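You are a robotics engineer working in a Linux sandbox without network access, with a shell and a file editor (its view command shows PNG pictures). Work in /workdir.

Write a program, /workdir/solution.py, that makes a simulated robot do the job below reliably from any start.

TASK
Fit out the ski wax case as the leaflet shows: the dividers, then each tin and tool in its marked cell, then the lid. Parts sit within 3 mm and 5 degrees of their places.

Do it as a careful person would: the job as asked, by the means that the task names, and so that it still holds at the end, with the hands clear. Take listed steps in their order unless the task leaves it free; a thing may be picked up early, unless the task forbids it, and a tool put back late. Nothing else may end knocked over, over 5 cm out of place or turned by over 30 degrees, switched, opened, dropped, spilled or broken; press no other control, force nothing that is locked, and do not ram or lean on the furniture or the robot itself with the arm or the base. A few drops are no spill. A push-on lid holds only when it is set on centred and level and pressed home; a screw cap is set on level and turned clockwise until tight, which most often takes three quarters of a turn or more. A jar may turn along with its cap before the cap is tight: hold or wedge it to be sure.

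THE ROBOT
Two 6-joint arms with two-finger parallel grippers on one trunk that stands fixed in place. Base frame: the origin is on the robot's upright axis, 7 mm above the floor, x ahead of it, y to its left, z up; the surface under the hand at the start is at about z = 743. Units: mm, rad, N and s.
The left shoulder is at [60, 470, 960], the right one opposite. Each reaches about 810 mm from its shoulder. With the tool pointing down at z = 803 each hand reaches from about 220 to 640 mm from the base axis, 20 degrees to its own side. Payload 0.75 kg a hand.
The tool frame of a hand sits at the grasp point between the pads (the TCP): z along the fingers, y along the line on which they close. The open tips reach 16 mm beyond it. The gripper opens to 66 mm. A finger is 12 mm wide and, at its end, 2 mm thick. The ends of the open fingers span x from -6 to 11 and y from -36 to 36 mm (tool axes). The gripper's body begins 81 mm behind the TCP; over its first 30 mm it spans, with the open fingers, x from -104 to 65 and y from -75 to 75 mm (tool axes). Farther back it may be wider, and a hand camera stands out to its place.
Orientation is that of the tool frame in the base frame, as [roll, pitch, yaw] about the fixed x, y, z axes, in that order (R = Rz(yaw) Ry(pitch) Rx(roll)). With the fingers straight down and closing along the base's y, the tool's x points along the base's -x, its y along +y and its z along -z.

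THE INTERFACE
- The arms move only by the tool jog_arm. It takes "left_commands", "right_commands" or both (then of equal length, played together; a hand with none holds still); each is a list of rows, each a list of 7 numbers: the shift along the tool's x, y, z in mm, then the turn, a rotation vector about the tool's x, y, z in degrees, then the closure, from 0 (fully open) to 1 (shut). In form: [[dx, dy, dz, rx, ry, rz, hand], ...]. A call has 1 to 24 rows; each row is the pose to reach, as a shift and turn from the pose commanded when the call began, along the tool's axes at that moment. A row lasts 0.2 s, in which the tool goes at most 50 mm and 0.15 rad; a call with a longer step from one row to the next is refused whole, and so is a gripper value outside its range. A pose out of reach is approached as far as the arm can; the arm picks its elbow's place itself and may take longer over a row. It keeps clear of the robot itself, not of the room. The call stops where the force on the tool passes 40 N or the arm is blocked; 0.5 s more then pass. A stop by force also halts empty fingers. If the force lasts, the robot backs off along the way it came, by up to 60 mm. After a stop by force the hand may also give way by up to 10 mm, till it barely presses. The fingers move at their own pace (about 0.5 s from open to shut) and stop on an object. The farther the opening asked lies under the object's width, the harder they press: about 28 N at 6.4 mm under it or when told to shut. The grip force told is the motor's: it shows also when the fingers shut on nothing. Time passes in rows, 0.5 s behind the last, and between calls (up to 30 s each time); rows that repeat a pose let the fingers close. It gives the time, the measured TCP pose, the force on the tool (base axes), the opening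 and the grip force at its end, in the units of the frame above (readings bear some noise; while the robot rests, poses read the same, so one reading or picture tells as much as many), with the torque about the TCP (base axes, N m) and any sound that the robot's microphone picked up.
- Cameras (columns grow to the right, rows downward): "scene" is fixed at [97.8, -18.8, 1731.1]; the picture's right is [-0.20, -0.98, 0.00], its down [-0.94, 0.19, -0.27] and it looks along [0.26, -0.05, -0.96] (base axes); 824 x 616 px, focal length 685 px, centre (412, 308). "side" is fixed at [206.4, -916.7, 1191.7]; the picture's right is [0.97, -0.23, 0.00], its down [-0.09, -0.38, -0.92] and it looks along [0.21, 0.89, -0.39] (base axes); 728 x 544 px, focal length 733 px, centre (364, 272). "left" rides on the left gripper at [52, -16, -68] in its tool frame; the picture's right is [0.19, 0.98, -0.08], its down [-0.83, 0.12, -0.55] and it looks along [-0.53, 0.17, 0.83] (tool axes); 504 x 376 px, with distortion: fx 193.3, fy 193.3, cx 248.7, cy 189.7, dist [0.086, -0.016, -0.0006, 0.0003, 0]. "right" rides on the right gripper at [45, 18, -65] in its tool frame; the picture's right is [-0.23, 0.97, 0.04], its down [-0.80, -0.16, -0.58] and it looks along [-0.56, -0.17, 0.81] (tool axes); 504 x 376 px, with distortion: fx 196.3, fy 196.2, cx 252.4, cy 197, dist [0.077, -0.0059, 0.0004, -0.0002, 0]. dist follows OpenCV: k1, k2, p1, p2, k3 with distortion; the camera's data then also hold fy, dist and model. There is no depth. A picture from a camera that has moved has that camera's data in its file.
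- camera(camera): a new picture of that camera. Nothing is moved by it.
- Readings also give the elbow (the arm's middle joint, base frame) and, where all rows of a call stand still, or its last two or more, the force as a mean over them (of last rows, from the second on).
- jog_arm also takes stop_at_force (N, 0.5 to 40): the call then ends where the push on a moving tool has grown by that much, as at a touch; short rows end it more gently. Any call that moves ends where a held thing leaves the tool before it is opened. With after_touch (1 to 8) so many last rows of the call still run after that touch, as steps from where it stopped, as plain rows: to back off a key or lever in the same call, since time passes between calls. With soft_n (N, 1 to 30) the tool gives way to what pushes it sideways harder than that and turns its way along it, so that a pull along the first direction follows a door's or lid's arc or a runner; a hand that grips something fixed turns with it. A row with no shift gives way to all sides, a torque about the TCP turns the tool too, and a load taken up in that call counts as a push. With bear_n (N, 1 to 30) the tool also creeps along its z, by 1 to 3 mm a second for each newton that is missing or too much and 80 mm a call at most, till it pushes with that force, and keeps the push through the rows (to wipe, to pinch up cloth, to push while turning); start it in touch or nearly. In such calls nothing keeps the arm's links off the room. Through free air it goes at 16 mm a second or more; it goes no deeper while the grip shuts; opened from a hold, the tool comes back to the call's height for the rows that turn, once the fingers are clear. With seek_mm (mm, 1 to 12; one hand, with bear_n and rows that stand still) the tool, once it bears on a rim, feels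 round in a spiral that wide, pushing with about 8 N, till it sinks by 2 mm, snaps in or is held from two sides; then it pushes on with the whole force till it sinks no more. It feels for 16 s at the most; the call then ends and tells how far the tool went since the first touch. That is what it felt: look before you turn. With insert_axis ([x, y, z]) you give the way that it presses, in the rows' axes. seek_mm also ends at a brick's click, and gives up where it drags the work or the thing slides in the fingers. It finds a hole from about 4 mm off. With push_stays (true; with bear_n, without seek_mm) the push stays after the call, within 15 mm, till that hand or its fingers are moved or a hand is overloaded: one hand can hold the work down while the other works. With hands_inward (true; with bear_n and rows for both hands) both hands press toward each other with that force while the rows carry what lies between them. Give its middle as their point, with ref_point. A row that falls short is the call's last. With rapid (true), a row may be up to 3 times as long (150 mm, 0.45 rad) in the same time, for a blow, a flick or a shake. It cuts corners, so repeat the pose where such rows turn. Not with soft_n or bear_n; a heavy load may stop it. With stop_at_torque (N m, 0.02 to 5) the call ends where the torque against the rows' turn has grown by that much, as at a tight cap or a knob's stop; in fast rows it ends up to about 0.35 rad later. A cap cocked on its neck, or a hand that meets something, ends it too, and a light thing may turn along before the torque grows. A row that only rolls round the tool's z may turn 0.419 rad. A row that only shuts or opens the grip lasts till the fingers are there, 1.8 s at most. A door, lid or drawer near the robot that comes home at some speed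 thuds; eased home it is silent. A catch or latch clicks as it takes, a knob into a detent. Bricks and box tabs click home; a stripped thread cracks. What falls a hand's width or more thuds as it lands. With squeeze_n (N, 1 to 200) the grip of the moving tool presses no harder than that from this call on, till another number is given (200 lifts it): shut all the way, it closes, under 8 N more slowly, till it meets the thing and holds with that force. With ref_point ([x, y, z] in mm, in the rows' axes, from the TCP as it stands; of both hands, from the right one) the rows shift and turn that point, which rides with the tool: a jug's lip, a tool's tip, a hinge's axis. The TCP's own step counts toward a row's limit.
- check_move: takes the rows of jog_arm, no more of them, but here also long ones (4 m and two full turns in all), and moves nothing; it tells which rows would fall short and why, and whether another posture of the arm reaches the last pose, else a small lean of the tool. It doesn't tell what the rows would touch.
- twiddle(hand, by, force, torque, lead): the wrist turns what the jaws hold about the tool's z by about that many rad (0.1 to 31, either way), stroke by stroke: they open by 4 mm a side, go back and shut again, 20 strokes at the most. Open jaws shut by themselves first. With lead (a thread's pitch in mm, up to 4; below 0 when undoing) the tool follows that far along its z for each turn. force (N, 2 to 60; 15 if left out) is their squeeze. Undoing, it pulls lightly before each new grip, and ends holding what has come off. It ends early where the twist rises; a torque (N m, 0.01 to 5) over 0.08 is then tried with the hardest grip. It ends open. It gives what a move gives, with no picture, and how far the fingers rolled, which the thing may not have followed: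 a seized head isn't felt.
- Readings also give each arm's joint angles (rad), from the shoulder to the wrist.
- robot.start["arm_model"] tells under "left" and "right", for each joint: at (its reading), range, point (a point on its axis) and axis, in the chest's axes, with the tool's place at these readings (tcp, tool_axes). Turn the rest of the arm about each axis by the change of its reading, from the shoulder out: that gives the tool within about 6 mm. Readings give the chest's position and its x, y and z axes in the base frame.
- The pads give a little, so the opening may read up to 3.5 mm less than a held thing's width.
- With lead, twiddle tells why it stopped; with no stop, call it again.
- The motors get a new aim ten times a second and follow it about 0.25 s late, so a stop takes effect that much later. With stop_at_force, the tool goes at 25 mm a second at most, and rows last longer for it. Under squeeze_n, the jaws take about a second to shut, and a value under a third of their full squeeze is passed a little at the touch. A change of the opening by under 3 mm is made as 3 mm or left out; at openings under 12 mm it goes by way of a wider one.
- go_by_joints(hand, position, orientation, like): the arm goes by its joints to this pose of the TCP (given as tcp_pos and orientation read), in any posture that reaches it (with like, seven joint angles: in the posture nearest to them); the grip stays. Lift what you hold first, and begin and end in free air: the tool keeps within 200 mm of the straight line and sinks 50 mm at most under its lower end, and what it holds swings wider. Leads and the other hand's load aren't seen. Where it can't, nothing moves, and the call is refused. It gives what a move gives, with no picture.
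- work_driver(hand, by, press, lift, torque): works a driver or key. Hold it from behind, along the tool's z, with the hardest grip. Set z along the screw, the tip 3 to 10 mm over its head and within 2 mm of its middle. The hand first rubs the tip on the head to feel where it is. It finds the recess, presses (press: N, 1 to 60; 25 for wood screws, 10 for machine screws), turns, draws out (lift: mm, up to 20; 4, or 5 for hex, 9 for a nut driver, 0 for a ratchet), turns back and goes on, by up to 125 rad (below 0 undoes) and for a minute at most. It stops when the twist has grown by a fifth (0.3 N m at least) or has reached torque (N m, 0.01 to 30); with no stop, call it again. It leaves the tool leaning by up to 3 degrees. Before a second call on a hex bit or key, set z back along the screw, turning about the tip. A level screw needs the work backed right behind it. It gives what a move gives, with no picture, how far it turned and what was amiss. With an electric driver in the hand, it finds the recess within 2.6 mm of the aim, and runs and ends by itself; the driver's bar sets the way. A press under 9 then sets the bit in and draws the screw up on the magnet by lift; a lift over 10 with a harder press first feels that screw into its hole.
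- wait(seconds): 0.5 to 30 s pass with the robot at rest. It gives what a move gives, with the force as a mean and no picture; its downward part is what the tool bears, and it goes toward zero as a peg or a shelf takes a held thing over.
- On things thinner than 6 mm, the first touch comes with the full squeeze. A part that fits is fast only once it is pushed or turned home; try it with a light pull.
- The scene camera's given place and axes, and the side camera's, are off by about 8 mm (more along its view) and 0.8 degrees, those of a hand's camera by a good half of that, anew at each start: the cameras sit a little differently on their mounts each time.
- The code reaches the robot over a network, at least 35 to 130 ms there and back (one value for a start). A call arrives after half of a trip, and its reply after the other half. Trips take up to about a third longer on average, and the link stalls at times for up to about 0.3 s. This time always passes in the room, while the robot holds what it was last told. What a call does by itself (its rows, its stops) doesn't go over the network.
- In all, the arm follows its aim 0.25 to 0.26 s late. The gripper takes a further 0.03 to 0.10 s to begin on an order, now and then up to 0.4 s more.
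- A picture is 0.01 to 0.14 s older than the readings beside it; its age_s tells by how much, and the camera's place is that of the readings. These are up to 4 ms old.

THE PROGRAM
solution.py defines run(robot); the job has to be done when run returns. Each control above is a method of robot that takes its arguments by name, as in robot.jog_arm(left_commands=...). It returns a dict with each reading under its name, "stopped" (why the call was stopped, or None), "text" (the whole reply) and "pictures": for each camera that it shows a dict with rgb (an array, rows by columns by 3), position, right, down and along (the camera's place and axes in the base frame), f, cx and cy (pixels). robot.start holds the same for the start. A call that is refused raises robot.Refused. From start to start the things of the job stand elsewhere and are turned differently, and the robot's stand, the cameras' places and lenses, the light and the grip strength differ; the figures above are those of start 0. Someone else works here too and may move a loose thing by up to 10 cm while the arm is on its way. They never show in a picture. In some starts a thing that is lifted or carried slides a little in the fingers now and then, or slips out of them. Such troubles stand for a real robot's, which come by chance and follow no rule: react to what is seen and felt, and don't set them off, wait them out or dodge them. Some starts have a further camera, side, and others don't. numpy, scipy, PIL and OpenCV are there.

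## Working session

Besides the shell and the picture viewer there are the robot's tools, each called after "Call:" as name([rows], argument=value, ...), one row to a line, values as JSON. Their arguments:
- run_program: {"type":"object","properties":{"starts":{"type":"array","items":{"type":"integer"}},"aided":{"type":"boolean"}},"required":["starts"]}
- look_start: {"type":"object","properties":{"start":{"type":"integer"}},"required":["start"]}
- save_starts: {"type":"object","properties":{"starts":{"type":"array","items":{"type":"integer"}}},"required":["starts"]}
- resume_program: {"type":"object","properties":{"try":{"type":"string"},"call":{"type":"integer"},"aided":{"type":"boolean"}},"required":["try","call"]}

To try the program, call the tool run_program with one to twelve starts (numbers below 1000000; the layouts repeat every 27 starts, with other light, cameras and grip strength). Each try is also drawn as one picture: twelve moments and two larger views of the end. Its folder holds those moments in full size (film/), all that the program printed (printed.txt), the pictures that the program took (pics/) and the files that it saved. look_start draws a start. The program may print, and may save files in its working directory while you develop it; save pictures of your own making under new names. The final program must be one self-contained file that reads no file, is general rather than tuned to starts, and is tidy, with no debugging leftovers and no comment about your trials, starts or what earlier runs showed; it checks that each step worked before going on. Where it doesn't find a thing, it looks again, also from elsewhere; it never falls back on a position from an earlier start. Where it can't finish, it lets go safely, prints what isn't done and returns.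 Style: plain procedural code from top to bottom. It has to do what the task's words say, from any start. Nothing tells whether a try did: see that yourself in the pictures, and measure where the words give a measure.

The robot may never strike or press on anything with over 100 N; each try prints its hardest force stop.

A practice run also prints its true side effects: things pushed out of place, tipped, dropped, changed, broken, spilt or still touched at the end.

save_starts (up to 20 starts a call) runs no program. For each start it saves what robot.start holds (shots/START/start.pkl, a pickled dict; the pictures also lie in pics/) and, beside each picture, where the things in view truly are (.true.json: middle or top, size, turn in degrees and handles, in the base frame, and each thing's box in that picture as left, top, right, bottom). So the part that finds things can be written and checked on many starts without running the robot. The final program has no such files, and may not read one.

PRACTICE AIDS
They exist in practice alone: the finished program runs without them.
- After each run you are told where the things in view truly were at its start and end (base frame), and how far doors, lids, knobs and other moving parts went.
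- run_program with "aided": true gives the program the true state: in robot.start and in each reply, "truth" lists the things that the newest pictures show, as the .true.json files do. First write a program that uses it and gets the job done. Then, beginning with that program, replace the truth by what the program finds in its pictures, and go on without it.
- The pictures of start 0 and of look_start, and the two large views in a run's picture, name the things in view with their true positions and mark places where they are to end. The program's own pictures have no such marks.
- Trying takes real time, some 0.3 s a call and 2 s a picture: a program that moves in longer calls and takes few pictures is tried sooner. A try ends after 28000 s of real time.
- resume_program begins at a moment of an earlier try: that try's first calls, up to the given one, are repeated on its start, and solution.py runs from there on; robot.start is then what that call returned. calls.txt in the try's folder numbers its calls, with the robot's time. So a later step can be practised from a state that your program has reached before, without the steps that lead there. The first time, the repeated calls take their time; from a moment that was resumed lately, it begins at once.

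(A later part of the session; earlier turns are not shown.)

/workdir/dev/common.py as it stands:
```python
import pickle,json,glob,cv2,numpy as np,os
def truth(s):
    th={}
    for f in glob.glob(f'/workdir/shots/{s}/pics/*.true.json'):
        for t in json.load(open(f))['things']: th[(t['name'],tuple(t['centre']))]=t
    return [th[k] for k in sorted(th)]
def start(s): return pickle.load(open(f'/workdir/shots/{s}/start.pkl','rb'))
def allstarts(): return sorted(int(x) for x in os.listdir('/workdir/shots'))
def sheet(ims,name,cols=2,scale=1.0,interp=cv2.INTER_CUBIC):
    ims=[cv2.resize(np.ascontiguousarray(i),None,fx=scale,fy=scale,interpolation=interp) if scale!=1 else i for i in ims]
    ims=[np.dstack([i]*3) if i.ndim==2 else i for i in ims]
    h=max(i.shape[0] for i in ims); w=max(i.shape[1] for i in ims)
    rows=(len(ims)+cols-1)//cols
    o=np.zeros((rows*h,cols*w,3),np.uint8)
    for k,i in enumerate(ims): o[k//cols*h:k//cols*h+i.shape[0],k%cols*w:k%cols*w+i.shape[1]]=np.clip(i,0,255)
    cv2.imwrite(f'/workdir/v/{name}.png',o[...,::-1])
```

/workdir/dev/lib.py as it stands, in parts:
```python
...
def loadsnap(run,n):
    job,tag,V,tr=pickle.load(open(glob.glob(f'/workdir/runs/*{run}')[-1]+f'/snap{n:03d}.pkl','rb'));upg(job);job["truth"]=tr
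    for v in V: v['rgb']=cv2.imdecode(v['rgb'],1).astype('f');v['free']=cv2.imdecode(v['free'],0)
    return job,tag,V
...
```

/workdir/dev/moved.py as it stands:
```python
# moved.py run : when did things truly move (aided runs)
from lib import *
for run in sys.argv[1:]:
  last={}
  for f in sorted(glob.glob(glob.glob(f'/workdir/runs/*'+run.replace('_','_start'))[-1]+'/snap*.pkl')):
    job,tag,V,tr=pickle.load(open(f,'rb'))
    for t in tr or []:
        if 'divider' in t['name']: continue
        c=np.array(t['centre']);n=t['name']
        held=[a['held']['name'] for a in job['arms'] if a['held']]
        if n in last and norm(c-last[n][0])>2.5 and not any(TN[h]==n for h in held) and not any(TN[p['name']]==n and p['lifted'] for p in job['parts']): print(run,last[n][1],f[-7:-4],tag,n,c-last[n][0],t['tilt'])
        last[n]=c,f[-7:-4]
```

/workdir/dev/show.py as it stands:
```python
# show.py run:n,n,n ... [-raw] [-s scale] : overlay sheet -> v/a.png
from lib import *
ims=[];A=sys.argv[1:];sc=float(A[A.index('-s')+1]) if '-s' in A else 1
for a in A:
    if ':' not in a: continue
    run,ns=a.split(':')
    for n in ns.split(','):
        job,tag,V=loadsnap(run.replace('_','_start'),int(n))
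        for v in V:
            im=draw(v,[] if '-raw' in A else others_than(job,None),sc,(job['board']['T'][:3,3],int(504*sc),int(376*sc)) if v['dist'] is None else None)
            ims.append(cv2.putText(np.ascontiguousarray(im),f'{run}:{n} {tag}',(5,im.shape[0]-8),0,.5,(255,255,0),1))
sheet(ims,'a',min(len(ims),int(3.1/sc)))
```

Call:
run_program(starts=[0,14,25,21,8,5,20,3,13,17], aided=true)

```text
start 0: the program ran to its end; ended at 951 s after 594 calls; force stops 0; side effects: wax flask is still touched; picture: runs/012_start0/film.png
truly, at the start (base frame, mm): long divider middle [324.0, 127.0, 764.0], turned 82.0 degrees; short divider middle [385.0, 117.0, 764.0], turned 85.0 degrees; long divider middle [361.0, 117.0, 764.0], turned 90.0 degrees; short divider middle [450.0, 117.0, 764.0], turned 90.0 degrees; white wax tin middle [497.0, 18.0, 778.0], turned 168.0 degrees; green wax tin middle [644.0, 135.0, 770.0], turned -119.0 degrees; blue wax tin middle [577.0, 172.0, 778.0], turned -75.0 degrees; purple wax tin middle [563.0, 17.0, 778.0], turned 110.0 degrees; red wax tin middle [555.0, 113.0, 778.0], turned 141.0 degrees; yellow wax tin middle [487.0, 126.0, 778.0], turned 169.0 degrees; waxing cork middle [548.0, -63.0, 776.0], turned -90.0 degrees; black ski brush middle [547.0, -172.0, 776.0], turned -90.0 degrees; orange cleaner flask middle [312.0, -429.0, 778.0], turned 101.0 degrees; wax case lid middle [454.0, -386.0, 795.0], turned 0.0 degrees; ski wax case middle [399.0, -116.0, 767.0], turned -90.0 degrees; green project board middle [434.0, -116.0, 752.0], turned -90.0 degrees
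truly, at the end (base frame, mm): long divider middle [378.0, -114.0, 770.0], turned -90.0 degrees; short divider middle [400.0, -73.0, 770.0], turned 0.0 degrees; long divider middle [422.0, -115.0, 770.0], turned -90.0 degrees; short divider middle [400.0, -117.0, 770.0], turned 0.0 degrees; white wax tin middle [445.0, -49.0, 784.0], turned 155.0 degrees; green wax tin middle [402.0, -52.0, 784.0], turned -86.0 degrees; blue wax tin middle [356.0, -51.0, 784.0], turned -72.0 degrees; purple wax tin middle [445.0, -97.0, 784.0], turned 49.0 degrees; red wax tin middle [400.0, -95.0, 784.0], turned 128.0 degrees; yellow wax tin middle [356.0, -96.0, 784.0], turned -99.0 degrees; waxing cork middle [444.0, -159.0, 782.0], turned 90.0 degrees; black ski brush middle [357.0, -158.0, 782.0], turned -90.0 degrees; orange cleaner flask middle [398.0, -159.0, 804.0], turned 90.0 degrees; wax case lid middle [455.0, -386.0, 795.0], turned 0.0 degrees; ski wax case middle [400.0, -115.0, 767.0], turned -90.0 degrees; green project board middle [434.0, -116.0, 752.0], turned -91.0 degrees
not done: ['flask']

start 14: the program ran to its end; ended at 958 s after 620 calls; force stops 0; side effects: wax flask is still touched; picture: runs/012_start14/film.png
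truly, at the start (base frame, mm): long divider middle [280.0, 127.0, 774.0], turned 99.0 degrees; short divider middle [368.0, 140.0, 774.0], turned 99.0 degrees; long divider middle [324.0, 133.0, 774.0], turned 99.0 degrees; short divider middle [412.0, 147.0, 774.0], turned 99.0 degrees; white wax tin middle [512.0, 219.0, 788.0], turned -100.0 degrees; green wax tin middle [458.0, 207.0, 788.0], turned 132.0 degrees; blue wax tin middle [596.0, 223.0, 780.0], turned 44.0 degrees; purple wax tin middle [468.0, 133.0, 788.0], turned 90.0 degrees; red wax tin middle [488.0, 88.0, 788.0], turned -88.0 degrees; yellow wax tin middle [545.0, 180.0, 788.0], turned -112.0 degrees; waxing cork middle [536.0, -13.0, 786.0], turned -81.0 degrees; black ski brush middle [553.0, -121.0, 786.0], turned -81.0 degrees; orange cleaner flask middle [276.0, -208.0, 785.0], turned -72.0 degrees; wax case lid middle [517.0, -368.0, 805.0], turned 75.0 degrees; ski wax case middle [398.0, -90.0, 777.0], turned -81.0 degrees; green project board middle [433.0, -84.0, 762.0], turned -81.0 degrees
truly, at the end (base frame, mm): long divider middle [378.0, -89.0, 780.0], turned -82.0 degrees; short divider middle [400.0, -89.0, 780.0], turned 8.0 degrees; long divider middle [422.0, -83.0, 780.0], turned -82.0 degrees; short divider middle [394.0, -45.0, 780.0], turned -172.0 degrees; white wax tin middle [435.0, -17.0, 794.0], turned -138.0 degrees; green wax tin middle [391.0, -23.0, 794.0], turned 128.0 degrees; blue wax tin middle [346.0, -27.0, 794.0], turned 18.0 degrees; purple wax tin middle [441.0, -61.0, 794.0], turned 98.0 degrees; red wax tin middle [398.0, -68.0, 794.0], turned -154.0 degrees; yellow wax tin middle [352.0, -75.0, 794.0], turned 156.0 degrees; waxing cork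 middle [452.0, -122.0, 792.0], turned -82.0 degrees; black ski brush middle [362.0, -135.0, 792.0], turned 98.0 degrees; orange cleaner flask middle [406.0, -131.0, 813.0], turned -81.0 degrees; wax case lid middle [517.0, -368.0, 805.0], turned 75.0 degrees; ski wax case middle [400.0, -86.0, 777.0], turned -82.0 degrees; green project board middle [433.0, -84.0, 762.0], turned -81.0 degrees
not done: ['flask']

start 25: the program ran to its end; ended at 343 s after 192 calls; force stops 0; side effects: wax long0 is still touched; picture: runs/012_start25/film.png
truly, at the start (base frame, mm): long divider middle [381.0, 119.0, 773.0], turned 96.0 degrees; short divider middle [464.0, 128.0, 773.0], turned 96.0 degrees; long divider middle [432.0, 109.0, 773.0], turned 103.0 degrees; short divider middle [505.0, 132.0, 773.0], turned 96.0 degrees; white wax tin middle [652.0, 222.0, 778.0], turned -54.0 degrees; green wax tin middle [597.0, 91.0, 786.0], turned -162.0 degrees; blue wax tin middle [551.0, 126.0, 786.0], turned -36.0 degrees; purple wax tin middle [546.0, 60.0, 786.0], turned 44.0 degrees; red wax tin middle [620.0, 134.0, 786.0], turned -104.0 degrees; yellow wax tin middle [563.0, 199.0, 786.0], turned -120.0 degrees; waxing cork middle [615.0, -23.0, 784.0], turned -84.0 degrees; black ski brush middle [627.0, -124.0, 784.0], turned -84.0 degrees; orange cleaner flask middle [371.0, -301.0, 783.0], turned 117.0 degrees; wax case lid middle [556.0, -310.0, 801.0], turned -169.0 degrees; ski wax case middle [483.0, -89.0, 775.0], turned -84.0 degrees; green project board middle [515.0, -85.0, 761.0], turned -84.0 degrees
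truly, at the end (base frame, mm): long divider middle [492.0, -99.0, 789.0], turned -83.0 degrees; short divider middle [464.0, 128.0, 773.0], turned 96.0 degrees; long divider middle [451.0, -104.0, 778.0], turned -83.0 degrees; short divider middle [505.0, 132.0, 773.0], turned 96.0 degrees; white wax tin middle [652.0, 222.0, 778.0], turned -54.0 degrees; green wax tin middle [597.0, 91.0, 786.0], turned -162.0 degrees; blue wax tin middle [551.0, 126.0, 786.0], turned -36.0 degrees; purple wax tin middle [546.0, 60.0, 786.0], turned 44.0 degrees; red wax tin middle [619.0, 134.0, 786.0], turned -104.0 degrees; yellow wax tin middle [563.0, 200.0, 786.0], turned -120.0 degrees; waxing cork middle [615.0, -23.0, 784.0], turned -84.0 degrees; black ski brush middle [626.0, -124.0, 784.0], turned -84.0 degrees; orange cleaner flask middle [370.0, -301.0, 783.0], turned 116.0 degrees; wax case lid middle [556.0, -310.0, 801.0], turned -169.0 degrees; ski wax case middle [472.0, -102.0, 775.0], turned -83.0 degrees; green project board middle [515.0, -85.0, 761.0], turned -84.0 degrees
not done: ['long divider']

start 21: the program ran to its end; ended at 918 s after 578 calls; force stops 0; side effects: wax brush is still touched; picture: runs/012_start21/film.png
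truly, at the start (base frame, mm): long divider middle [280.0, 189.0, 771.0], turned 120.0 degrees; short divider middle [353.0, 232.0, 771.0], turned 120.0 degrees; long divider middle [317.0, 211.0, 771.0], turned 120.0 degrees; short divider middle [374.0, 250.0, 771.0], turned 121.0 degrees; white wax tin middle [454.0, 290.0, 785.0], turned -138.0 degrees; green wax tin middle [520.0, 257.0, 785.0], turned 17.0 degrees; blue wax tin middle [519.0, 380.0, 768.0], turned 125.0 degrees; purple wax tin middle [392.0, 323.0, 785.0], turned -92.0 degrees; red wax tin middle [569.0, 381.0, 777.0], turned 125.0 degrees; yellow wax tin middle [447.0, 228.0, 785.0], turned -24.0 degrees; waxing cork middle [556.0, 154.0, 783.0], turned -60.0 degrees; black ski brush middle [608.0, 64.0, 783.0], turned -60.0 degrees; orange cleaner flask middle [511.0, -274.0, 785.0], turned 27.0 degrees; wax case lid middle [653.0, -201.0, 801.0], turned -44.0 degrees; ski wax case middle [460.0, 38.0, 774.0], turned -60.0 degrees; green project board middle [488.0, 55.0, 760.0], turned -60.0 degrees
truly, at the end (base frame, mm): long divider middle [443.0, 27.0, 777.0], turned -60.0 degrees; short divider middle [441.0, 72.0, 777.0], turned -150.0 degrees; long divider middle [479.0, 48.0, 777.0], turned -60.0 degrees; short divider middle [462.0, 36.0, 777.0], turned 30.0 degrees; white wax tin middle [467.0, 110.0, 790.0], turned -79.0 degrees; green wax tin middle [429.0, 90.0, 790.0], turned 61.0 degrees; blue wax tin middle [394.0, 68.0, 790.0], turned 112.0 degrees; purple wax tin middle [489.0, 74.0, 790.0], turned -121.0 degrees; red wax tin middle [449.0, 55.0, 790.0], turned -161.0 degrees; yellow wax tin middle [415.0, 31.0, 790.0], turned 79.0 degrees; waxing cork middle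 [520.0, 23.0, 788.0], turned -60.0 degrees; black ski brush middle [447.0, -20.0, 790.0], turned -60.0 degrees; orange cleaner flask middle [512.0, -274.0, 785.0], turned 27.0 degrees; wax case lid middle [653.0, -201.0, 801.0], turned -44.0 degrees; ski wax case middle [461.0, 38.0, 774.0], turned -60.0 degrees; green project board middle [489.0, 55.0, 760.0], turned -60.0 degrees
not done: ['brush']

start 8: the program ran to its end; ended at 493 s after 297 calls; force stops 0; side effects: wax green is still touched; picture: runs/012_start8/film.png
truly, at the start (base frame, mm): long divider middle [322.0, 21.0, 769.0], turned 86.0 degrees; short divider middle [422.0, 24.0, 769.0], turned 88.0 degrees; long divider middle [348.0, 33.0, 769.0], turned 84.0 degrees; short divider middle [452.0, 13.0, 769.0], turned -94.0 degrees; white wax tin middle [571.0, -69.0, 783.0], turned -47.0 degrees; green wax tin middle [568.0, 52.0, 783.0], turned -65.0 degrees; blue wax tin middle [506.0, -69.0, 783.0], turned -25.0 degrees; purple wax tin middle [689.0, 60.0, 775.0], turned -105.0 degrees; red wax tin middle [483.0, -13.0, 783.0], turned -127.0 degrees; yellow wax tin middle [513.0, 70.0, 783.0], turned 151.0 degrees; waxing cork middle [536.0, -166.0, 781.0], turned -94.0 degrees; black ski brush middle [530.0, -271.0, 781.0], turned -94.0 degrees; orange cleaner flask middle [251.0, -444.0, 782.0], turned -1.0 degrees; wax case lid middle [441.0, -439.0, 799.0], turned -108.0 degrees; ski wax case middle [389.0, -209.0, 772.0], turned -94.0 degrees; green project board middle [423.0, -211.0, 757.0], turned -94.0 degrees
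truly, at the end (base frame, mm): long divider middle [370.0, -207.0, 775.0], turned -93.0 degrees; short divider middle [394.0, -168.0, 775.0], turned 177.0 degrees; long divider middle [413.0, -209.0, 775.0], turned -93.0 degrees; short divider middle [391.0, -211.0, 775.0], turned 177.0 degrees; white wax tin middle [438.0, -147.0, 789.0], turned -66.0 degrees; green wax tin middle [386.0, -125.0, 818.0], turned -84.0 degrees; blue wax tin middle [506.0, -69.0, 783.0], turned -25.0 degrees; purple wax tin middle [689.0, 60.0, 775.0], turned -105.0 degrees; red wax tin middle [483.0, -13.0, 783.0], turned -127.0 degrees; yellow wax tin middle [513.0, 70.0, 783.0], turned 151.0 degrees; waxing cork middle [536.0, -166.0, 781.0], turned -94.0 degrees; black ski brush middle [530.0, -271.0, 781.0], turned -94.0 degrees; orange cleaner flask middle [251.0, -444.0, 782.0], turned -1.0 degrees; wax case lid middle [441.0, -439.0, 799.0], turned -108.0 degrees; ski wax case middle [391.0, -208.0, 772.0], turned -93.0 degrees; green project board middle [423.0, -211.0, 757.0], turned -94.0 degrees
not done: ['green tin']

start 5: the program ran to its end; ended at 356 s after 193 calls; force stops 0; side effects: wax cross1 is still touched; picture: runs/012_start5/film.png
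truly, at the start (base frame, mm): long divider middle [334.0, 104.0, 769.0], turned 80.0 degrees; short divider middle [418.0, 89.0, 768.0], turned 64.0 degrees; long divider middle [359.0, 108.0, 769.0], turned 81.0 degrees; short divider middle [460.0, 81.0, 768.0], turned 80.0 degrees; white wax tin middle [625.0, 67.0, 774.0], turned -108.0 degrees; green wax tin middle [561.0, 22.0, 782.0], turned -43.0 degrees; blue wax tin middle [553.0, 111.0, 782.0], turned -170.0 degrees; purple wax tin middle [687.0, 68.0, 774.0], turned 119.0 degrees; red wax tin middle [496.0, 27.0, 782.0], turned 125.0 degrees; yellow wax tin middle [533.0, 66.0, 782.0], turned -114.0 degrees; waxing cork middle [524.0, -104.0, 780.0], turned -100.0 degrees; black ski brush middle [506.0, -207.0, 780.0], turned -100.0 degrees; orange cleaner flask middle [257.0, -368.0, 782.0], turned -46.0 degrees; wax case lid middle [387.0, -362.0, 798.0], turned 94.0 degrees; ski wax case middle [374.0, -131.0, 771.0], turned -100.0 degrees; green project board middle [407.0, -137.0, 757.0], turned -100.0 degrees
truly, at the end (base frame, mm): long divider middle [359.0, -133.0, 774.0], turned -101.0 degrees; short divider middle [417.0, 89.0, 769.0], turned 64.0 degrees; long divider middle [401.0, -141.0, 774.0], turned -101.0 degrees; short divider middle [388.0, -98.0, 785.0], turned 169.0 degrees; white wax tin middle [625.0, 67.0, 774.0], turned -108.0 degrees; green wax tin middle [561.0, 22.0, 782.0], turned -43.0 degrees; blue wax tin middle [552.0, 111.0, 782.0], turned -169.0 degrees; purple wax tin middle [687.0, 68.0, 774.0], turned 119.0 degrees; red wax tin middle [495.0, 27.0, 782.0], turned 125.0 degrees; yellow wax tin middle [532.0, 67.0, 782.0], turned -114.0 degrees; waxing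 cork middle [524.0, -104.0, 780.0], turned -100.0 degrees; black ski brush middle [505.0, -207.0, 780.0], turned -100.0 degrees; orange cleaner flask middle [257.0, -368.0, 782.0], turned -45.0 degrees; wax case lid middle [387.0, -362.0, 798.0], turned 94.0 degrees; ski wax case middle [380.0, -137.0, 771.0], turned -101.0 degrees; green project board middle [406.0, -137.0, 757.0], turned -100.0 degrees
not done: ['short divider']

start 20: the program ran to its end; ended at 956 s after 631 calls; force stops 0; side effects: wax flask is still touched; picture: runs/012_start20/film.png
truly, at the start (base frame, mm): long divider middle [301.0, 51.0, 764.0], turned 85.0 degrees; short divider middle [390.0, 44.0, 764.0], turned 85.0 degrees; long divider middle [323.0, 39.0, 764.0], turned 82.0 degrees; short divider middle [434.0, 40.0, 764.0], turned -73.0 degrees; white wax tin middle [466.0, 101.0, 777.0], turned 103.0 degrees; green wax tin middle [490.0, 41.0, 777.0], turned -27.0 degrees; blue wax tin middle [547.0, 11.0, 777.0], turned 147.0 degrees; purple wax tin middle [599.0, 44.0, 770.0], turned -102.0 degrees; red wax tin middle [512.0, -60.0, 777.0], turned -127.0 degrees; yellow wax tin middle [542.0, 86.0, 777.0], turned -53.0 degrees; waxing cork middle [518.0, -147.0, 775.0], turned -95.0 degrees; black ski brush middle [508.0, -256.0, 775.0], turned -95.0 degrees; orange cleaner flask middle [289.0, -384.0, 778.0], turned -158.0 degrees; wax case lid middle [425.0, -497.0, 794.0], turned 128.0 degrees; ski wax case middle [365.0, -188.0, 767.0], turned -95.0 degrees; green project board middle [399.0, -191.0, 751.0], turned -95.0 degrees
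truly, at the end (base frame, mm): long divider middle [342.0, -187.0, 769.0], turned -95.0 degrees; short divider middle [368.0, -148.0, 769.0], turned 175.0 degrees; long divider middle [387.0, -191.0, 769.0], turned -95.0 degrees; short divider middle [364.0, -192.0, 769.0], turned 175.0 degrees; white wax tin middle [415.0, -129.0, 783.0], turned 127.0 degrees; green wax tin middle [371.0, -124.0, 783.0], turned -60.0 degrees; blue wax tin middle [326.0, -122.0, 783.0], turned 97.0 degrees; purple wax tin middle [413.0, -173.0, 783.0], turned -31.0 degrees; red wax tin middle [367.0, -170.0, 783.0], turned -121.0 degrees; yellow wax tin middle [322.0, -164.0, 783.0], turned -85.0 degrees; waxing cork middle [407.0, -237.0, 781.0], turned -95.0 degrees; black ski brush middle [316.0, -231.0, 781.0], turned -95.0 degrees; orange cleaner flask middle [360.0, -234.0, 792.0], turned -94.0 degrees; wax case lid middle [425.0, -497.0, 794.0], turned 128.0 degrees; ski wax case middle [365.0, -189.0, 767.0], turned -95.0 degrees; green project board middle [399.0, -191.0, 751.0], turned -95.0 degrees
not done: ['flask']

start 3: the program ran to its end; ended at 965 s after 605 calls; force stops 0; side effects: wax flask is still touched; picture: runs/012_start3/film.png
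truly, at the start (base frame, mm): long divider middle [310.0, 137.0, 761.0], turned 92.0 degrees; short divider middle [394.0, 140.0, 761.0], turned 92.0 degrees; long divider middle [352.0, 139.0, 761.0], turned 92.0 degrees; short divider middle [417.0, 149.0, 761.0], turned 90.0 degrees; white wax tin middle [688.0, 178.0, 766.0], turned -30.0 degrees; green wax tin middle [486.0, 198.0, 774.0], turned -178.0 degrees; blue wax tin middle [548.0, 187.0, 774.0], turned -112.0 degrees; purple wax tin middle [542.0, 117.0, 774.0], turned -4.0 degrees; red wax tin middle [518.0, 67.0, 774.0], turned 85.0 degrees; yellow wax tin middle [480.0, 125.0, 774.0], turned 150.0 degrees; waxing cork middle [534.0, -22.0, 772.0], turned -88.0 degrees; black ski brush middle [538.0, -125.0, 772.0], turned -88.0 degrees; orange cleaner flask middle [306.0, -299.0, 774.0], turned -5.0 degrees; wax case lid middle [470.0, -299.0, 789.0], turned -170.0 degrees; ski wax case middle [397.0, -78.0, 763.0], turned -88.0 degrees; green project board middle [429.0, -77.0, 749.0], turned -88.0 degrees
truly, at the end (base frame, mm): long divider middle [378.0, -79.0, 766.0], turned -88.0 degrees; short divider middle [397.0, -39.0, 766.0], turned 2.0 degrees; long divider middle [419.0, -78.0, 766.0], turned -88.0 degrees; short divider middle [399.0, -81.0, 766.0], turned 2.0 degrees; white wax tin middle [439.0, -18.0, 779.0], turned -30.0 degrees; green wax tin middle [398.0, -20.0, 779.0], turned 171.0 degrees; blue wax tin middle [354.0, -20.0, 779.0], turned -175.0 degrees; purple wax tin middle [442.0, -60.0, 779.0], turned -17.0 degrees; red wax tin middle [397.0, -62.0, 779.0], turned 70.0 degrees; yellow wax tin middle [357.0, -64.0, 779.0], turned -106.0 degrees; waxing cork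 middle [442.0, -120.0, 777.0], turned -88.0 degrees; black ski brush middle [360.0, -120.0, 777.0], turned -88.0 degrees; orange cleaner flask middle [399.0, -121.0, 797.0], turned -89.0 degrees; wax case lid middle [470.0, -299.0, 789.0], turned -170.0 degrees; ski wax case middle [399.0, -78.0, 763.0], turned -88.0 degrees; green project board middle [429.0, -77.0, 749.0], turned -88.0 degrees
not done: ['flask']

start 13: the program ran to its end; ended at 692 s after 406 calls; force stops 0; side effects: none; picture: runs/012_start13/film.png
truly, at the start (base frame, mm): long divider middle [336.0, 224.0, 773.0], turned 99.0 degrees; short divider middle [424.0, 237.0, 773.0], turned 99.0 degrees; long divider middle [380.0, 231.0, 773.0], turned 99.0 degrees; short divider middle [453.0, 243.0, 773.0], turned 96.0 degrees; white wax tin middle [516.0, 186.0, 787.0], turned 14.0 degrees; green wax tin middle [520.0, 234.0, 787.0], turned 56.0 degrees; blue wax tin middle [660.0, 301.0, 779.0], turned 95.0 degrees; purple wax tin middle [586.0, 319.0, 787.0], turned 45.0 degrees; red wax tin middle [567.0, 270.0, 787.0], turned 59.0 degrees; yellow wax tin middle [524.0, 299.0, 787.0], turned -121.0 degrees; waxing cork middle [592.0, 83.0, 785.0], turned -81.0 degrees; black ski brush middle [608.0, -24.0, 785.0], turned -81.0 degrees; orange cleaner flask middle [415.0, -311.0, 788.0], turned 70.0 degrees; wax case lid middle [565.0, -249.0, 804.0], turned 13.0 degrees; ski wax case middle [454.0, 7.0, 776.0], turned -81.0 degrees; green project board middle [488.0, 12.0, 761.0], turned -81.0 degrees
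truly, at the end (base frame, mm): long divider middle [431.0, 4.0, 779.0], turned -81.0 degrees; short divider middle [454.0, 5.0, 779.0], turned 9.0 degrees; long divider middle [475.0, 11.0, 779.0], turned -81.0 degrees; short divider middle [447.0, 49.0, 779.0], turned 9.0 degrees; white wax tin middle [489.0, 78.0, 793.0], turned 40.0 degrees; green wax tin middle [443.0, 70.0, 793.0], turned 8.0 degrees; blue wax tin middle [400.0, 64.0, 793.0], turned 50.0 degrees; purple wax tin middle [495.0, 35.0, 793.0], turned -70.0 degrees; red wax tin middle [567.0, 270.0, 787.0], turned 59.0 degrees; yellow wax tin middle [406.0, 21.0, 793.0], turned -169.0 degrees; waxing cork middle [592.0, 83.0, 785.0], turned -81.0 degrees; black ski brush middle [608.0, -24.0, 785.0], turned -81.0 degrees; orange cleaner flask middle [415.0, -311.0, 788.0], turned 70.0 degrees; wax case lid middle [565.0, -249.0, 804.0], turned 13.0 degrees
not done: ['red tin']

start 17: the program ran to its end; ended at 774 s after 496 calls; force stops 0; side effects: none; picture: runs/012_start17/film.png
truly, at the start (base frame, mm): long divider middle [365.0, 221.0, 762.0], turned 103.0 degrees; short divider middle [448.0, 241.0, 762.0], turned 103.0 degrees; long divider middle [407.0, 231.0, 762.0], turned 103.0 degrees; short divider middle [473.0, 251.0, 762.0], turned 108.0 degrees; white wax tin middle [604.0, 187.0, 776.0], turned -97.0 degrees; green wax tin middle [644.0, 314.0, 768.0], turned -46.0 degrees; blue wax tin middle [579.0, 271.0, 776.0], turned 11.0 degrees; purple wax tin middle [545.0, 309.0, 776.0], turned -124.0 degrees; red wax tin middle [557.0, 173.0, 776.0], turned -109.0 degrees; yellow wax tin middle [511.0, 265.0, 776.0], turned 173.0 degrees;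 waxing cork middle [622.0, 107.0, 774.0], turned -77.0 degrees; black ski brush middle [646.0, 6.0, 774.0], turned -77.0 degrees; orange cleaner flask middle [463.0, -228.0, 776.0], turned 35.0 degrees; wax case lid middle [628.0, -224.0, 792.0], turned -179.0 degrees; ski wax case middle [496.0, 23.0, 765.0], turned -77.0 degrees; green project board middle [528.0, 31.0, 750.0], turned -77.0 degrees
truly, at the end (base frame, mm): long divider middle [476.0, 17.0, 768.0], turned -77.0 degrees; short divider middle [488.0, 61.0, 768.0], turned 13.0 degrees; long divider middle [517.0, 27.0, 768.0], turned -77.0 degrees; short divider middle [497.0, 19.0, 768.0], turned 13.0 degrees; white wax tin middle [525.0, 92.0, 781.0], turned -141.0 degrees; green wax tin middle [482.0, 82.0, 781.0], turned -89.0 degrees; blue wax tin middle [441.0, 72.0, 781.0], turned 22.0 degrees; purple wax tin middle [536.0, 50.0, 781.0], turned -110.0 degrees; red wax tin middle [494.0, 39.0, 781.0], turned 147.0 degrees; yellow wax tin middle [451.0, 30.0, 781.0], turned -96.0 degrees; waxing cork middle [548.0, -12.0, 779.0], turned -77.0 degrees; black ski brush middle [646.0, 6.0, 774.0], turned -76.0 degrees; orange cleaner flask middle [463.0, -229.0, 776.0], turned 35.0 degrees; wax case lid middle [628.0, -224.0, 792.0], turned -179.0 degrees
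not done: ['brush']
```

```bash
cd /workdir && cat > dev/sm.py <<'E'
# sm.py RUN : one line per start: part(arm,cost,carries) with retries etc.
import sys,glob,re
for d in sorted(glob.glob(f'/workdir/runs/{sys.argv[1]}_start*'),key=lambda d:int(d.split('start')[1])):
    o=[]
    for l in open(d+'/log.txt'):
        w=l.split()
        if l.startswith('calibrated'): o.append('cal%s/%s'%(w[2],w[-1]))
        elif l.startswith('PLAN'):
            m=re.match(r'PLAN \((\w+).*?(left|right) (\S+) (\d+)',l)
            o.append(' NOPLAN' if not m else ' %s%s%s'%(m[1][:3],'*'*(int(m[4])-1),'(%.0f)'%float(m[3]) if float(m[3])>9 else ''))
        elif l[0]=='#':
            if w[3]=='insert' and float(w[-1])>0: o.append('~')
            elif w[3] in('pick','last') and w[-1]=='False': o.append('?'+w[0])
            elif w[3]=='placed' and 'False' in l: o.append('!UNSEATED'+w[0])
            elif w[3]=='no': o.append('!NOCASE'+w[0])
            elif w[3]=='survey' and re.search(r'[( ]0[ )]',l): o.append(' MISSING'+w[0])
        elif w and w[0] in('LOST','STOPPED','SOUND','REFUSED','Traceback','stuck') or l[:2].isupper() and w[0]!='END': o.append('<'+w[0]+'>')
        elif w and w[0]=='held':
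            v=[float(x) for x in re.search(r'\[(.*?)\]',l)[1].split()]
            if max(map(abs,v[:3]))>3 or max(map(abs,v[3:]))>4: o.append('{%.0f,%.0f,%.0f°}'%(v[0],v[2],max(v[3:],key=abs)))
        elif l.startswith('END'): o.append(' | %ds %dmin'%(float(w[2]),float(w[3])/60))
    print(d.split('start')[1]+':',''.join(o))
E
python dev/sm.py 012; cd dev; python moved.py 012_{0,14,25,21,8,5,20,3,13,17} | grep -v 'wax case'
```

```text
0: cal19/0.58 lon<stuck>{0,-2,5°} lon{-2,4,-4°}~ sho~~~ sho{-3,3,1°}~ whi gre blu pur red yel cor bru fla!NOCASE#119 | 950s 19min
3: cal20/0.86 lon lon sho?#21 sho sho?#33 sho* sho{-1,4,-1°} whi gre blu{2,-5,-1°} pur red yel{-0,-4,-0°} cor bru fla{0,1,5°}!NOCASE#123 | 964s 18min
5: cal20/0.85 lon{0,-0,8°}{-0,-0,7°}~{-1,-0,5°}~~ lon sho~~~~~ | 355s 8min
8: cal20/0.78 lon lon~ sho sho*{-0,5,-0°} sho whi gre{4,-2,-8°}!NOCASE#55 | 492s 10min
13: cal20/0.43 MISSING#1 lon lon sho sho whi gre blu pur MISSING#73 yel MISSING#82 NOPLAN | 691s 14min
14: cal20/0.57 lon lon sho?#21 sho sho~~~~ whi gre blu pur red yel!NOCASE#97 yel cor bru fla!NOCASE#130 | 958s 19min
17: cal20/0.71 lon lon sho sho whi gre{1,-3,-2°} blu pur red?#74 red yel cor NOPLAN | 774s 15min
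20: cal20/0.75 lon lon~ sho sho sho{1,-0,-5°}~ whi gre blu?#60 blu{0,-3,-1°} red yel* yel pur* pur cor{-1,3,3°} bru fla!NOCASE#127 | 955s 18min
21: cal19/0.57 lon lon sho sho whi gre blu* blu blu blu pur red yel cor bru!NOCASE#116 | 918s 17min
25: cal20/0.84 lon*<stuck>{1,2,-14°} lon{-0,0,6°}~ lon* lon~~{1,0,-9°}{0,-0,-8°}~!NOCASE#27 | 342s 7min
012_20 059 060 pick blue tin blue wax tin [-38.  32.   0.] 0
012_3 019 020 pick short divider yellow wax tin [28. 32.  0.] 0
012_17 073 074 pick red tin red wax tin [-50. -13.   0.] 0
```

```bash
cd /workdir && L(){ grep -v '   move' runs/$1/log.txt | cut -c1-140; }; L 012_start5 | sed -n '5,32p;50,100p'
```

```text
  refine long divider 0.83 1.00 0.97 [-0.3 -0.0 -1.1] -1.25
  refine long divider 0.99 1.00 0.91 [0.1 0.1 -1.6] -1.93
#2 c55 t113 pick long divider True
  refine long divider 0.87 1.00 0.43 [0.0 0.0 0.1] -1.29
#3 c57 t115 last look True
  gripped 4.00 4.77 [1.7 -0.3 -1.3 -0.0 0.0 -0.0]
  stand_by [-244.9 141.4 282.8] 4.24
  track_case 0.87 [-0.1 -0.2 0.0 0.0 0.0 0.1]
  side 0.72 [0.0 -0.1 0.0 0.1 -0.0 0.0]
  held (0.72 0.67) [-0.0 -0.0 -1.1 -0.2 -0.4 0.2] 4.00
#4 c66 t134 hover long divider
  track_case 0.88 [0.1 0.1 0.0 0.0 0.0 -0.1]
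  side 0.72 [-0.1 -0.3 0.1 0.1 -0.0 -0.1]
  held (0.67 0.64) [0.2 0.2 0.0 0.2 -0.1 0.0] 4.00
#5 c69 t140 insert long divider 33.78 0
  stage 33.78 33.29 [0.2 -0.6 33.0 0.3 0.2 0.4] [0.2 1.2 1.4]
  track_case 0.88 [-0.0 0.1 0.0 0.0 0.0 0.0]
  side 0.63 [-0.2 -0.4 0.1 0.0 -0.1 -0.0]
  held (0.68 0.63) [-0.1 -0.0 0.1 0.1 1.9 -0.2] 4.20
#6 c72 t144 insert long divider 18.78 0
  stage 18.78 22.34 [0.8 -0.4 19.4 -0.1 -2.0 -0.1] [-1.3 -0.9 3.5]
  track_case 0.84 [-0.1 -0.0 0.0 0.0 0.0 -0.0]
  side 0.62 [0.3 -0.5 0.4 0.1 -0.0 -0.0]
  held (0.45 0.70) [0.3 0.2 -0.2 0.1 7.8 0.0] 4.00
#7 c75 t148 insert long divider 6.78 0
  stage 6.78 23.54 [0.9 -0.5 12.0 0.1 -7.8 0.1] [-0.2 -0.1 10.3]
  track_case 0.87 [-1.1 0.6 0.0 0.0 0.0 -0.4]
  side 0.67 [0.2 -0.4 -0.1 0.0 -0.1 0.1]
  stage -3 0.05 [-0.1 0.2 -0.4 -0.0 0.3 0.0] [-2.5 -0.3 5.9]
  track_case 0.85 [-0.1 -0.2 0.0 0.0 0.0 -0.0]
  side 0.75 [0.4 -0.1 -0.3 0.1 -0.0 0.1]
#12 c97 t182 placed long divider True (0.69 0.72) [0.4 1.3 -0.3 6.6 0.1 0.0]
find_case 0.78 [-0.1 0.2 0.0 0.0 0.0 0.0]
#13 c102 t193 survey (0.77 0.66 0.52 0.89 0.66 0.84 0.85 0.95 0.96 0.49 0.65 0.73 0.77)
PLAN (long divider right 1.47 1 14.77 15.00 [-24.8 0.0 3.9])
  refine long divider 0.84 1.00 0.92 [-0.2 0.1 0.4] -1.65
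#14 c107 t204 pick long divider True
  refine long divider 0.76 1.00 0.43 [0.0 -0.0 0.1] -1.50
#15 c109 t205 last look True
  gripped 4.00 4.77 [1.5 -0.3 -1.8 -0.0 0.0 -0.0]
  stand_by [-202.1 116.7 233.3] 3.54
  track_case 0.86 [-0.0 -0.0 0.0 0.0 0.0 0.1]
  side 0.77 [-0.0 -0.2 -0.7 0.0 0.0 0.0]
  held (0.74 0.67) [0.2 0.3 -0.6 -0.2 -2.5 0.3] 4.00
#16 c119 t230 hover long divider
  track_case 0.87 [0.1 -0.1 0.0 0.0 0.0 -0.0]
  side 0.70 [-0.1 0.1 -0.2 0.1 -0.0 0.0]
  held (0.68 0.65) [-0.2 -0.1 0.3 0.1 -0.8 0.1] 4.00
#17 c122 t235 insert long divider 33.78 0
  stage 33.78 33.22 [-0.3 -0.9 32.1 0.1 0.7 0.1] [0.7 1.0 1.4]
  track_case 0.84 [-0.1 0.1 0.0 0.0 0.0 -0.1]
  side 0.73 [0.1 -0.0 -0.4 0.1 -0.1 0.1]
  held (0.68 0.63) [-0.1 0.0 0.1 0.1 -0.0 0.0] 4.00
#18 c125 t239 insert long divider 18.78 0
  stage 18.78 18.55 [0.2 0.0 18.1 0.3 0.3 0.2] [0.5 1.1 1.1]
  track_case 0.82 [0.3 -0.0 0.0 0.0 0.0 -0.0]
  side 0.72 [-0.4 -0.2 -0.0 0.1 -0.1 0.1]
  held (0.81 0.74) [0.3 -0.1 0.1 0.1 -0.1 -0.1] 4.00
#19 c128 t243 insert long divider 6.78 0
  stage 6.78 6.27 [0.1 -0.2 5.8 0.1 0.3 -0.0] [0.8 1.3 1.7]
  track_case 0.81 [-0.1 0.2 0.0 0.0 0.0 -0.1]
  side 0.73 [-0.3 -0.3 -0.2 0.1 -0.0 0.2]
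  held (0.77 0.73) [0.2 0.1 -0.1 0.0 -0.1 -0.0] 4.00
#20 c131 t246 insert long divider -3 0
  stage -3 -0.13 [-0.2 0.1 -0.3 -0.0 0.1 0.1] [-1.8 0.6 9.9]
  track_case 0.90 [-0.2 0.0 0.0 0.0 0.0 0.2]
  side 0.76 [0.2 -0.1 -0.6 0.1 0.0 0.0]
#21 c138 t252 placed long divider True (0.83 0.84) [0.2 0.2 0.2 0.4 0.2 -0.1]
find_case 0.76 [0.1 0.0 0.0 0.0 0.0 -0.0]
#22 c144 t269 survey (0.65 0.54 0.89 0.69 0.82 0.83 0.95 0.94 0.50 0.69 0.71 0.77)
PLAN (short divider left 3.12 1 14.77 30.00 [0.0 0.0 3.9])
  refine short divider 1.00 1.00 0.95 [-0.6 -0.2 -0.7] -0.80
  refine short divider 0.82 1.00 0.99 [0.4 1.2 -0.5] -0.79
#23 c148 t277 pick short divider True
  refine short divider 0.58 1.00 0.49 [-0.2 0.0 0.1] -0.78
#24 c150 t278 last look True
  gripped 4.20 4.77 [0.6 0.4 0.4 0.0 -0.0 -0.0]
  stand_by [-0.0 -155.6 155.6] 2.37
  track_case 0.84 [-0.1 -0.4 0.0 0.0 0.0 -0.1]
```

```bash
cd /workdir/dev && python show.py 012_5:4,6,24 012_8:54,55 012_0:119
```

```text
(no output)
```

View /workdir/v/a.png

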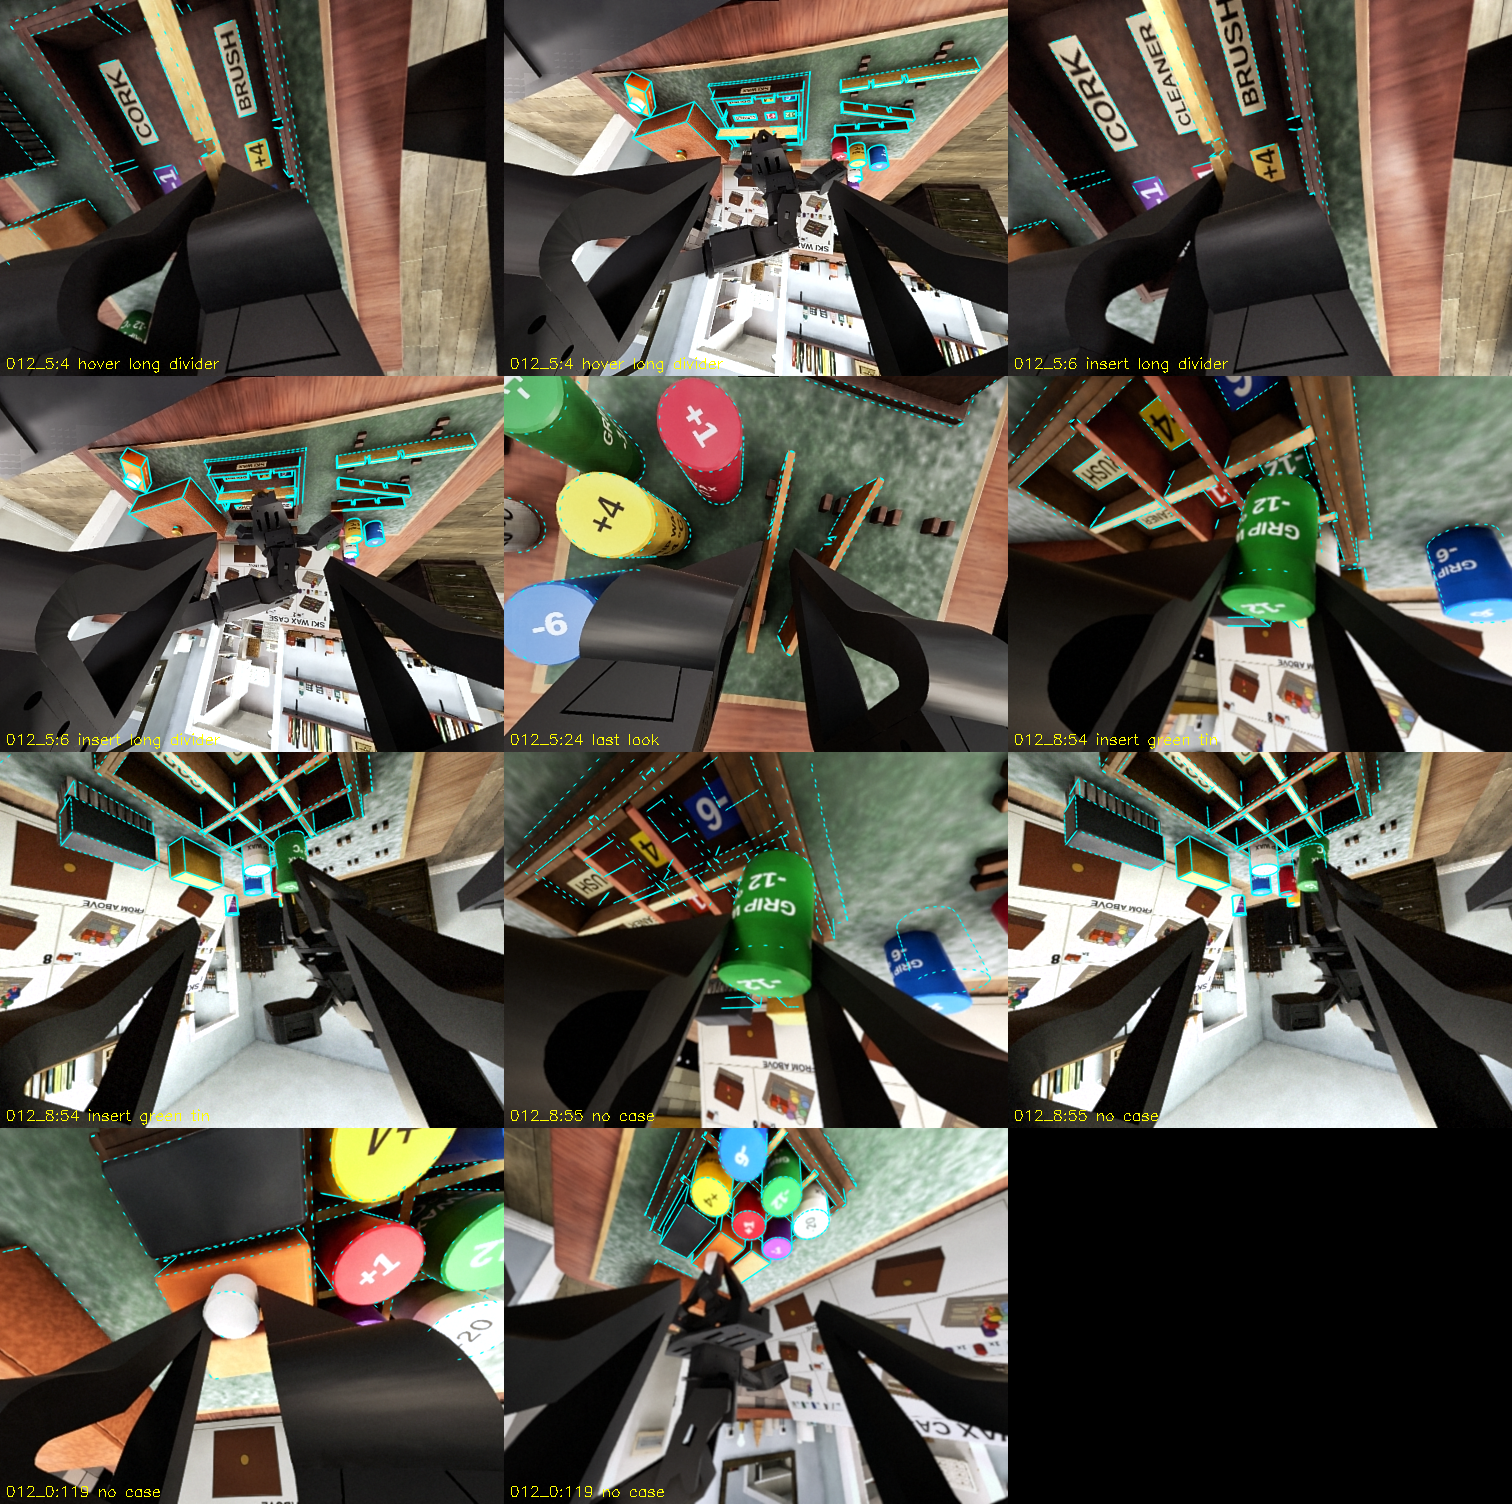

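```bash
cd /workdir && grep -E 'stage|held|^#' runs/012_start5/log.txt | tail -26 | cut -c1-110; tail -22 runs/012_start8/log.txt | grep -v -E 'side|track' | cut -c1-120; grep 'PLAN (green' runs/012_start8/log.txt;  grep -E 'stage|held|PLAN|grip|stuck' runs/012_start25/log.txt | tail -22 | cut -c1-110; cd dev; python - <<'E'
from lib import *
for n in (53,54,55):
    job,tag,V=loadsnap('012_start8',n);a=job['worker'];print(tag,a['q'],a['command'])
E
```

```text
#26 c163 t308 insert short divider 33.78 0
  stage 33.78 31.02 [-0.1 -0.5 29.7 -0.3 1.2 -0.3] [0.5 -1.6 0.9]
  held (0.70 0.61) [-0.3 0.0 -0.4 -0.1 -0.6 0.1] 4.00
#27 c166 t311 insert short divider 18.78 0
  stage 18.78 19.93 [-0.3 -0.5 19.1 0.1 -0.7 -0.1] [0.0 0.3 2.3]
  held (0.72 0.72) [-0.6 -0.1 -0.7 -0.0 -0.6 -0.0] 4.00
#28 c169 t315 insert short divider 6.78 0
  stage 6.78 8.19 [0.7 -0.2 7.2 0.0 -0.8 0.1] [1.0 -2.6 2.5]
  held (0.77 0.71) [-0.2 -0.1 -0.5 -0.0 -0.3 -0.0] 4.00
#29 c172 t319 insert short divider -3 0
  stage -3 3.44 [0.7 0.3 3.3 0.1 0.1 -0.1] [-3.1 8.6 9.2]
  held (0.74 0.72) [-0.0 0.0 -0.1 0.1 -0.1 -0.1] 4.00
#30 c176 t326 insert short divider -3 0.50
  stage -3 3.97 [0.2 0.3 3.4 0.4 0.5 -0.2] [-2.6 6.0 5.8]
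  held (0.73 0.69) [-0.1 0.1 0.0 0.0 -0.1 0.0] 4.20
#31 c180 t332 insert short divider -3 1.00
  stage -3 3.80 [0.3 0.4 3.5 0.4 0.3 -0.1] [-5.8 12.5 6.9]
  held (0.76 0.71) [-0.0 -0.0 -0.2 0.0 -0.0 -0.0] 4.20
#32 c184 t340 insert short divider -3 1.50
  stage -3 3.77 [0.3 0.1 3.2 0.3 0.5 -0.1] [-3.7 8.5 6.5]
  held (0.76 0.73) [-0.0 0.0 0.1 0.0 -0.0 -0.1] 4.20
#33 c188 t347 insert short divider -3 2.00
  stage -3 3.79 [0.2 -0.1 3.5 0.5 0.2 -0.0] [-5.7 12.1 7.3]
  held (0.72 0.70) [-0.0 -0.0 -0.2 0.0 -0.0 -0.1] 4.20
#34 c192 t354 insert short divider -3 2.50
  stage -3 3.85 [0.3 -0.1 3.4 0.4 0.4 -0.0] [-4.5 10.4 6.5]
#51 c280 t468 pick green tin True
   move 2 [0.5 1.1 -1.3] [0.2 0.1 0.3]
  refine green tin 0.74 0.96 1.00 [0.2 -0.1 0.2] -2.27
#52 c282 t470 last look True
   move 1.50 [0.4 1.7 -0.8] [0.3 0.1 0.3]
   move 1.50 [-0.4 1.0 -2.5] [-0.1 0.1 -0.1]
  gripped 33.00 34.29 [-2.0 -0.6 -1.7 -0.0 -0.0 0.0]
   move None [-1.8 1.2 -2.9] [0.4 0.3 -0.1]
   move None [-0.5 0.6 -3.0] [0.3 0.1 0.4]
  stand_by [-93.3 -161.6 116.6] 2.38
  held (0.63 0.62) [0.7 -0.1 -0.4 -0.0 0.1 0.0] 33.00
#53 c291 t486 hover green tin
  held (0.49 0.45 0.33 0.53 0.42 0.44 0.35) [3.6 -0.0 -2.2 -0.0 -7.9 0.0] 33.00
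#54 c294 t490 insert green tin 33.76 0
  stage 33.76 33.54 [-3.8 0.3 31.0 0.2 -7.7 0.1] [1.1 -1.0 1.3]
#55 c297 t492 no case
END 297 492.80 613.39 30.66
PLAN (green tin left 3.18 1 44.29 30.00 [0.0 0.0 10.7])
  held (0.65 0.60) [0.2 -0.0 -0.2 -0.1 0.2 -0.0] 3.80
  stage 6.18 4.69 [0.1 -0.5 4.2 0.2 0.4 -0.1] [0.5 1.8 1.6]
  held (0.67 0.70) [0.5 0.2 -0.1 0.0 -0.4 0.1] 3.80
  stage -3 1.63 [-1.0 0.4 1.0 -0.1 -0.4 -0.0] [0.0 0.2 15.6]
PLAN (long divider left 5.24 2 13.65 15.00 [-12.1 0.0 3.6])
  gripped 3.80 4.65 [0.1 0.5 1.2 0.0 -0.0 0.0]
  held (0.58 0.56) [0.3 0.2 -0.1 0.1 0.1 0.1] 3.80
PLAN (long divider right 0.81 1 14.65 0.00 [17.7 0.0 3.6])
  gripped 3.80 4.65 [-0.5 -0.5 0.8 -0.0 -0.0 -0.0]
  held (0.77 0.74) [-0.5 0.1 1.0 -0.2 -0.5 0.1] 3.80
  held (0.74 0.70) [0.2 -0.1 0.2 -0.2 -0.1 0.0] 3.80
  stage 33.18 31.57 [1.7 -0.2 31.1 -0.4 -0.3 -0.3] [1.0 0.9 1.1]
  held (0.71 0.68) [-0.0 0.0 -0.5 -0.3 -0.2 0.2] 3.80
  stage 18.18 24.76 [-0.5 -0.8 24.2 -0.2 0.4 -0.0] [1.5 1.2 15.1]
  held (0.71 0.64) [0.2 -0.3 -0.3 -0.1 -2.2 0.4] 3.80
  stage 18.18 25.75 [-1.3 1.3 22.3 0.5 2.4 -0.9] [-7.4 -5.2 -0.3]
  held (0.68 0.62) [-0.1 -0.0 0.3 0.1 -1.1 -0.0] 3.80
  stage 18.18 22.06 [-2.4 2.8 20.1 0.5 1.4 -0.1] [-5.2 -3.5 1.7]
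  held (0.37 0.69) [0.7 0.2 0.0 0.1 -8.8 0.0] 3.80
  stage 6.18 24.46 [-0.5 0.1 12.0 0.2 8.7 0.3] [1.1 -0.4 6.3]
  held (0.39 0.70) [0.4 -0.1 -0.2 0.1 -7.8 -0.1] 3.80
  stage 6.18 23.52 [-0.8 0.4 11.9 0.5 8.1 -0.1] [3.5 4.6 10.6]
hover green tin [-1.1   1.1   0.45  0.06  1.08 -0.31] [-1.1   1.08  0.43  0.06  1.08 -0.31]
insert green tin [-1.1   1.15  0.46  0.08  0.99 -0.32] [-1.09  1.14  0.46  0.08  0.99 -0.32]
no case [-1.08  1.16  0.38  0.02  1.13 -0.28] [-1.08  1.16  0.41  0.02  1.12 -0.28]
```

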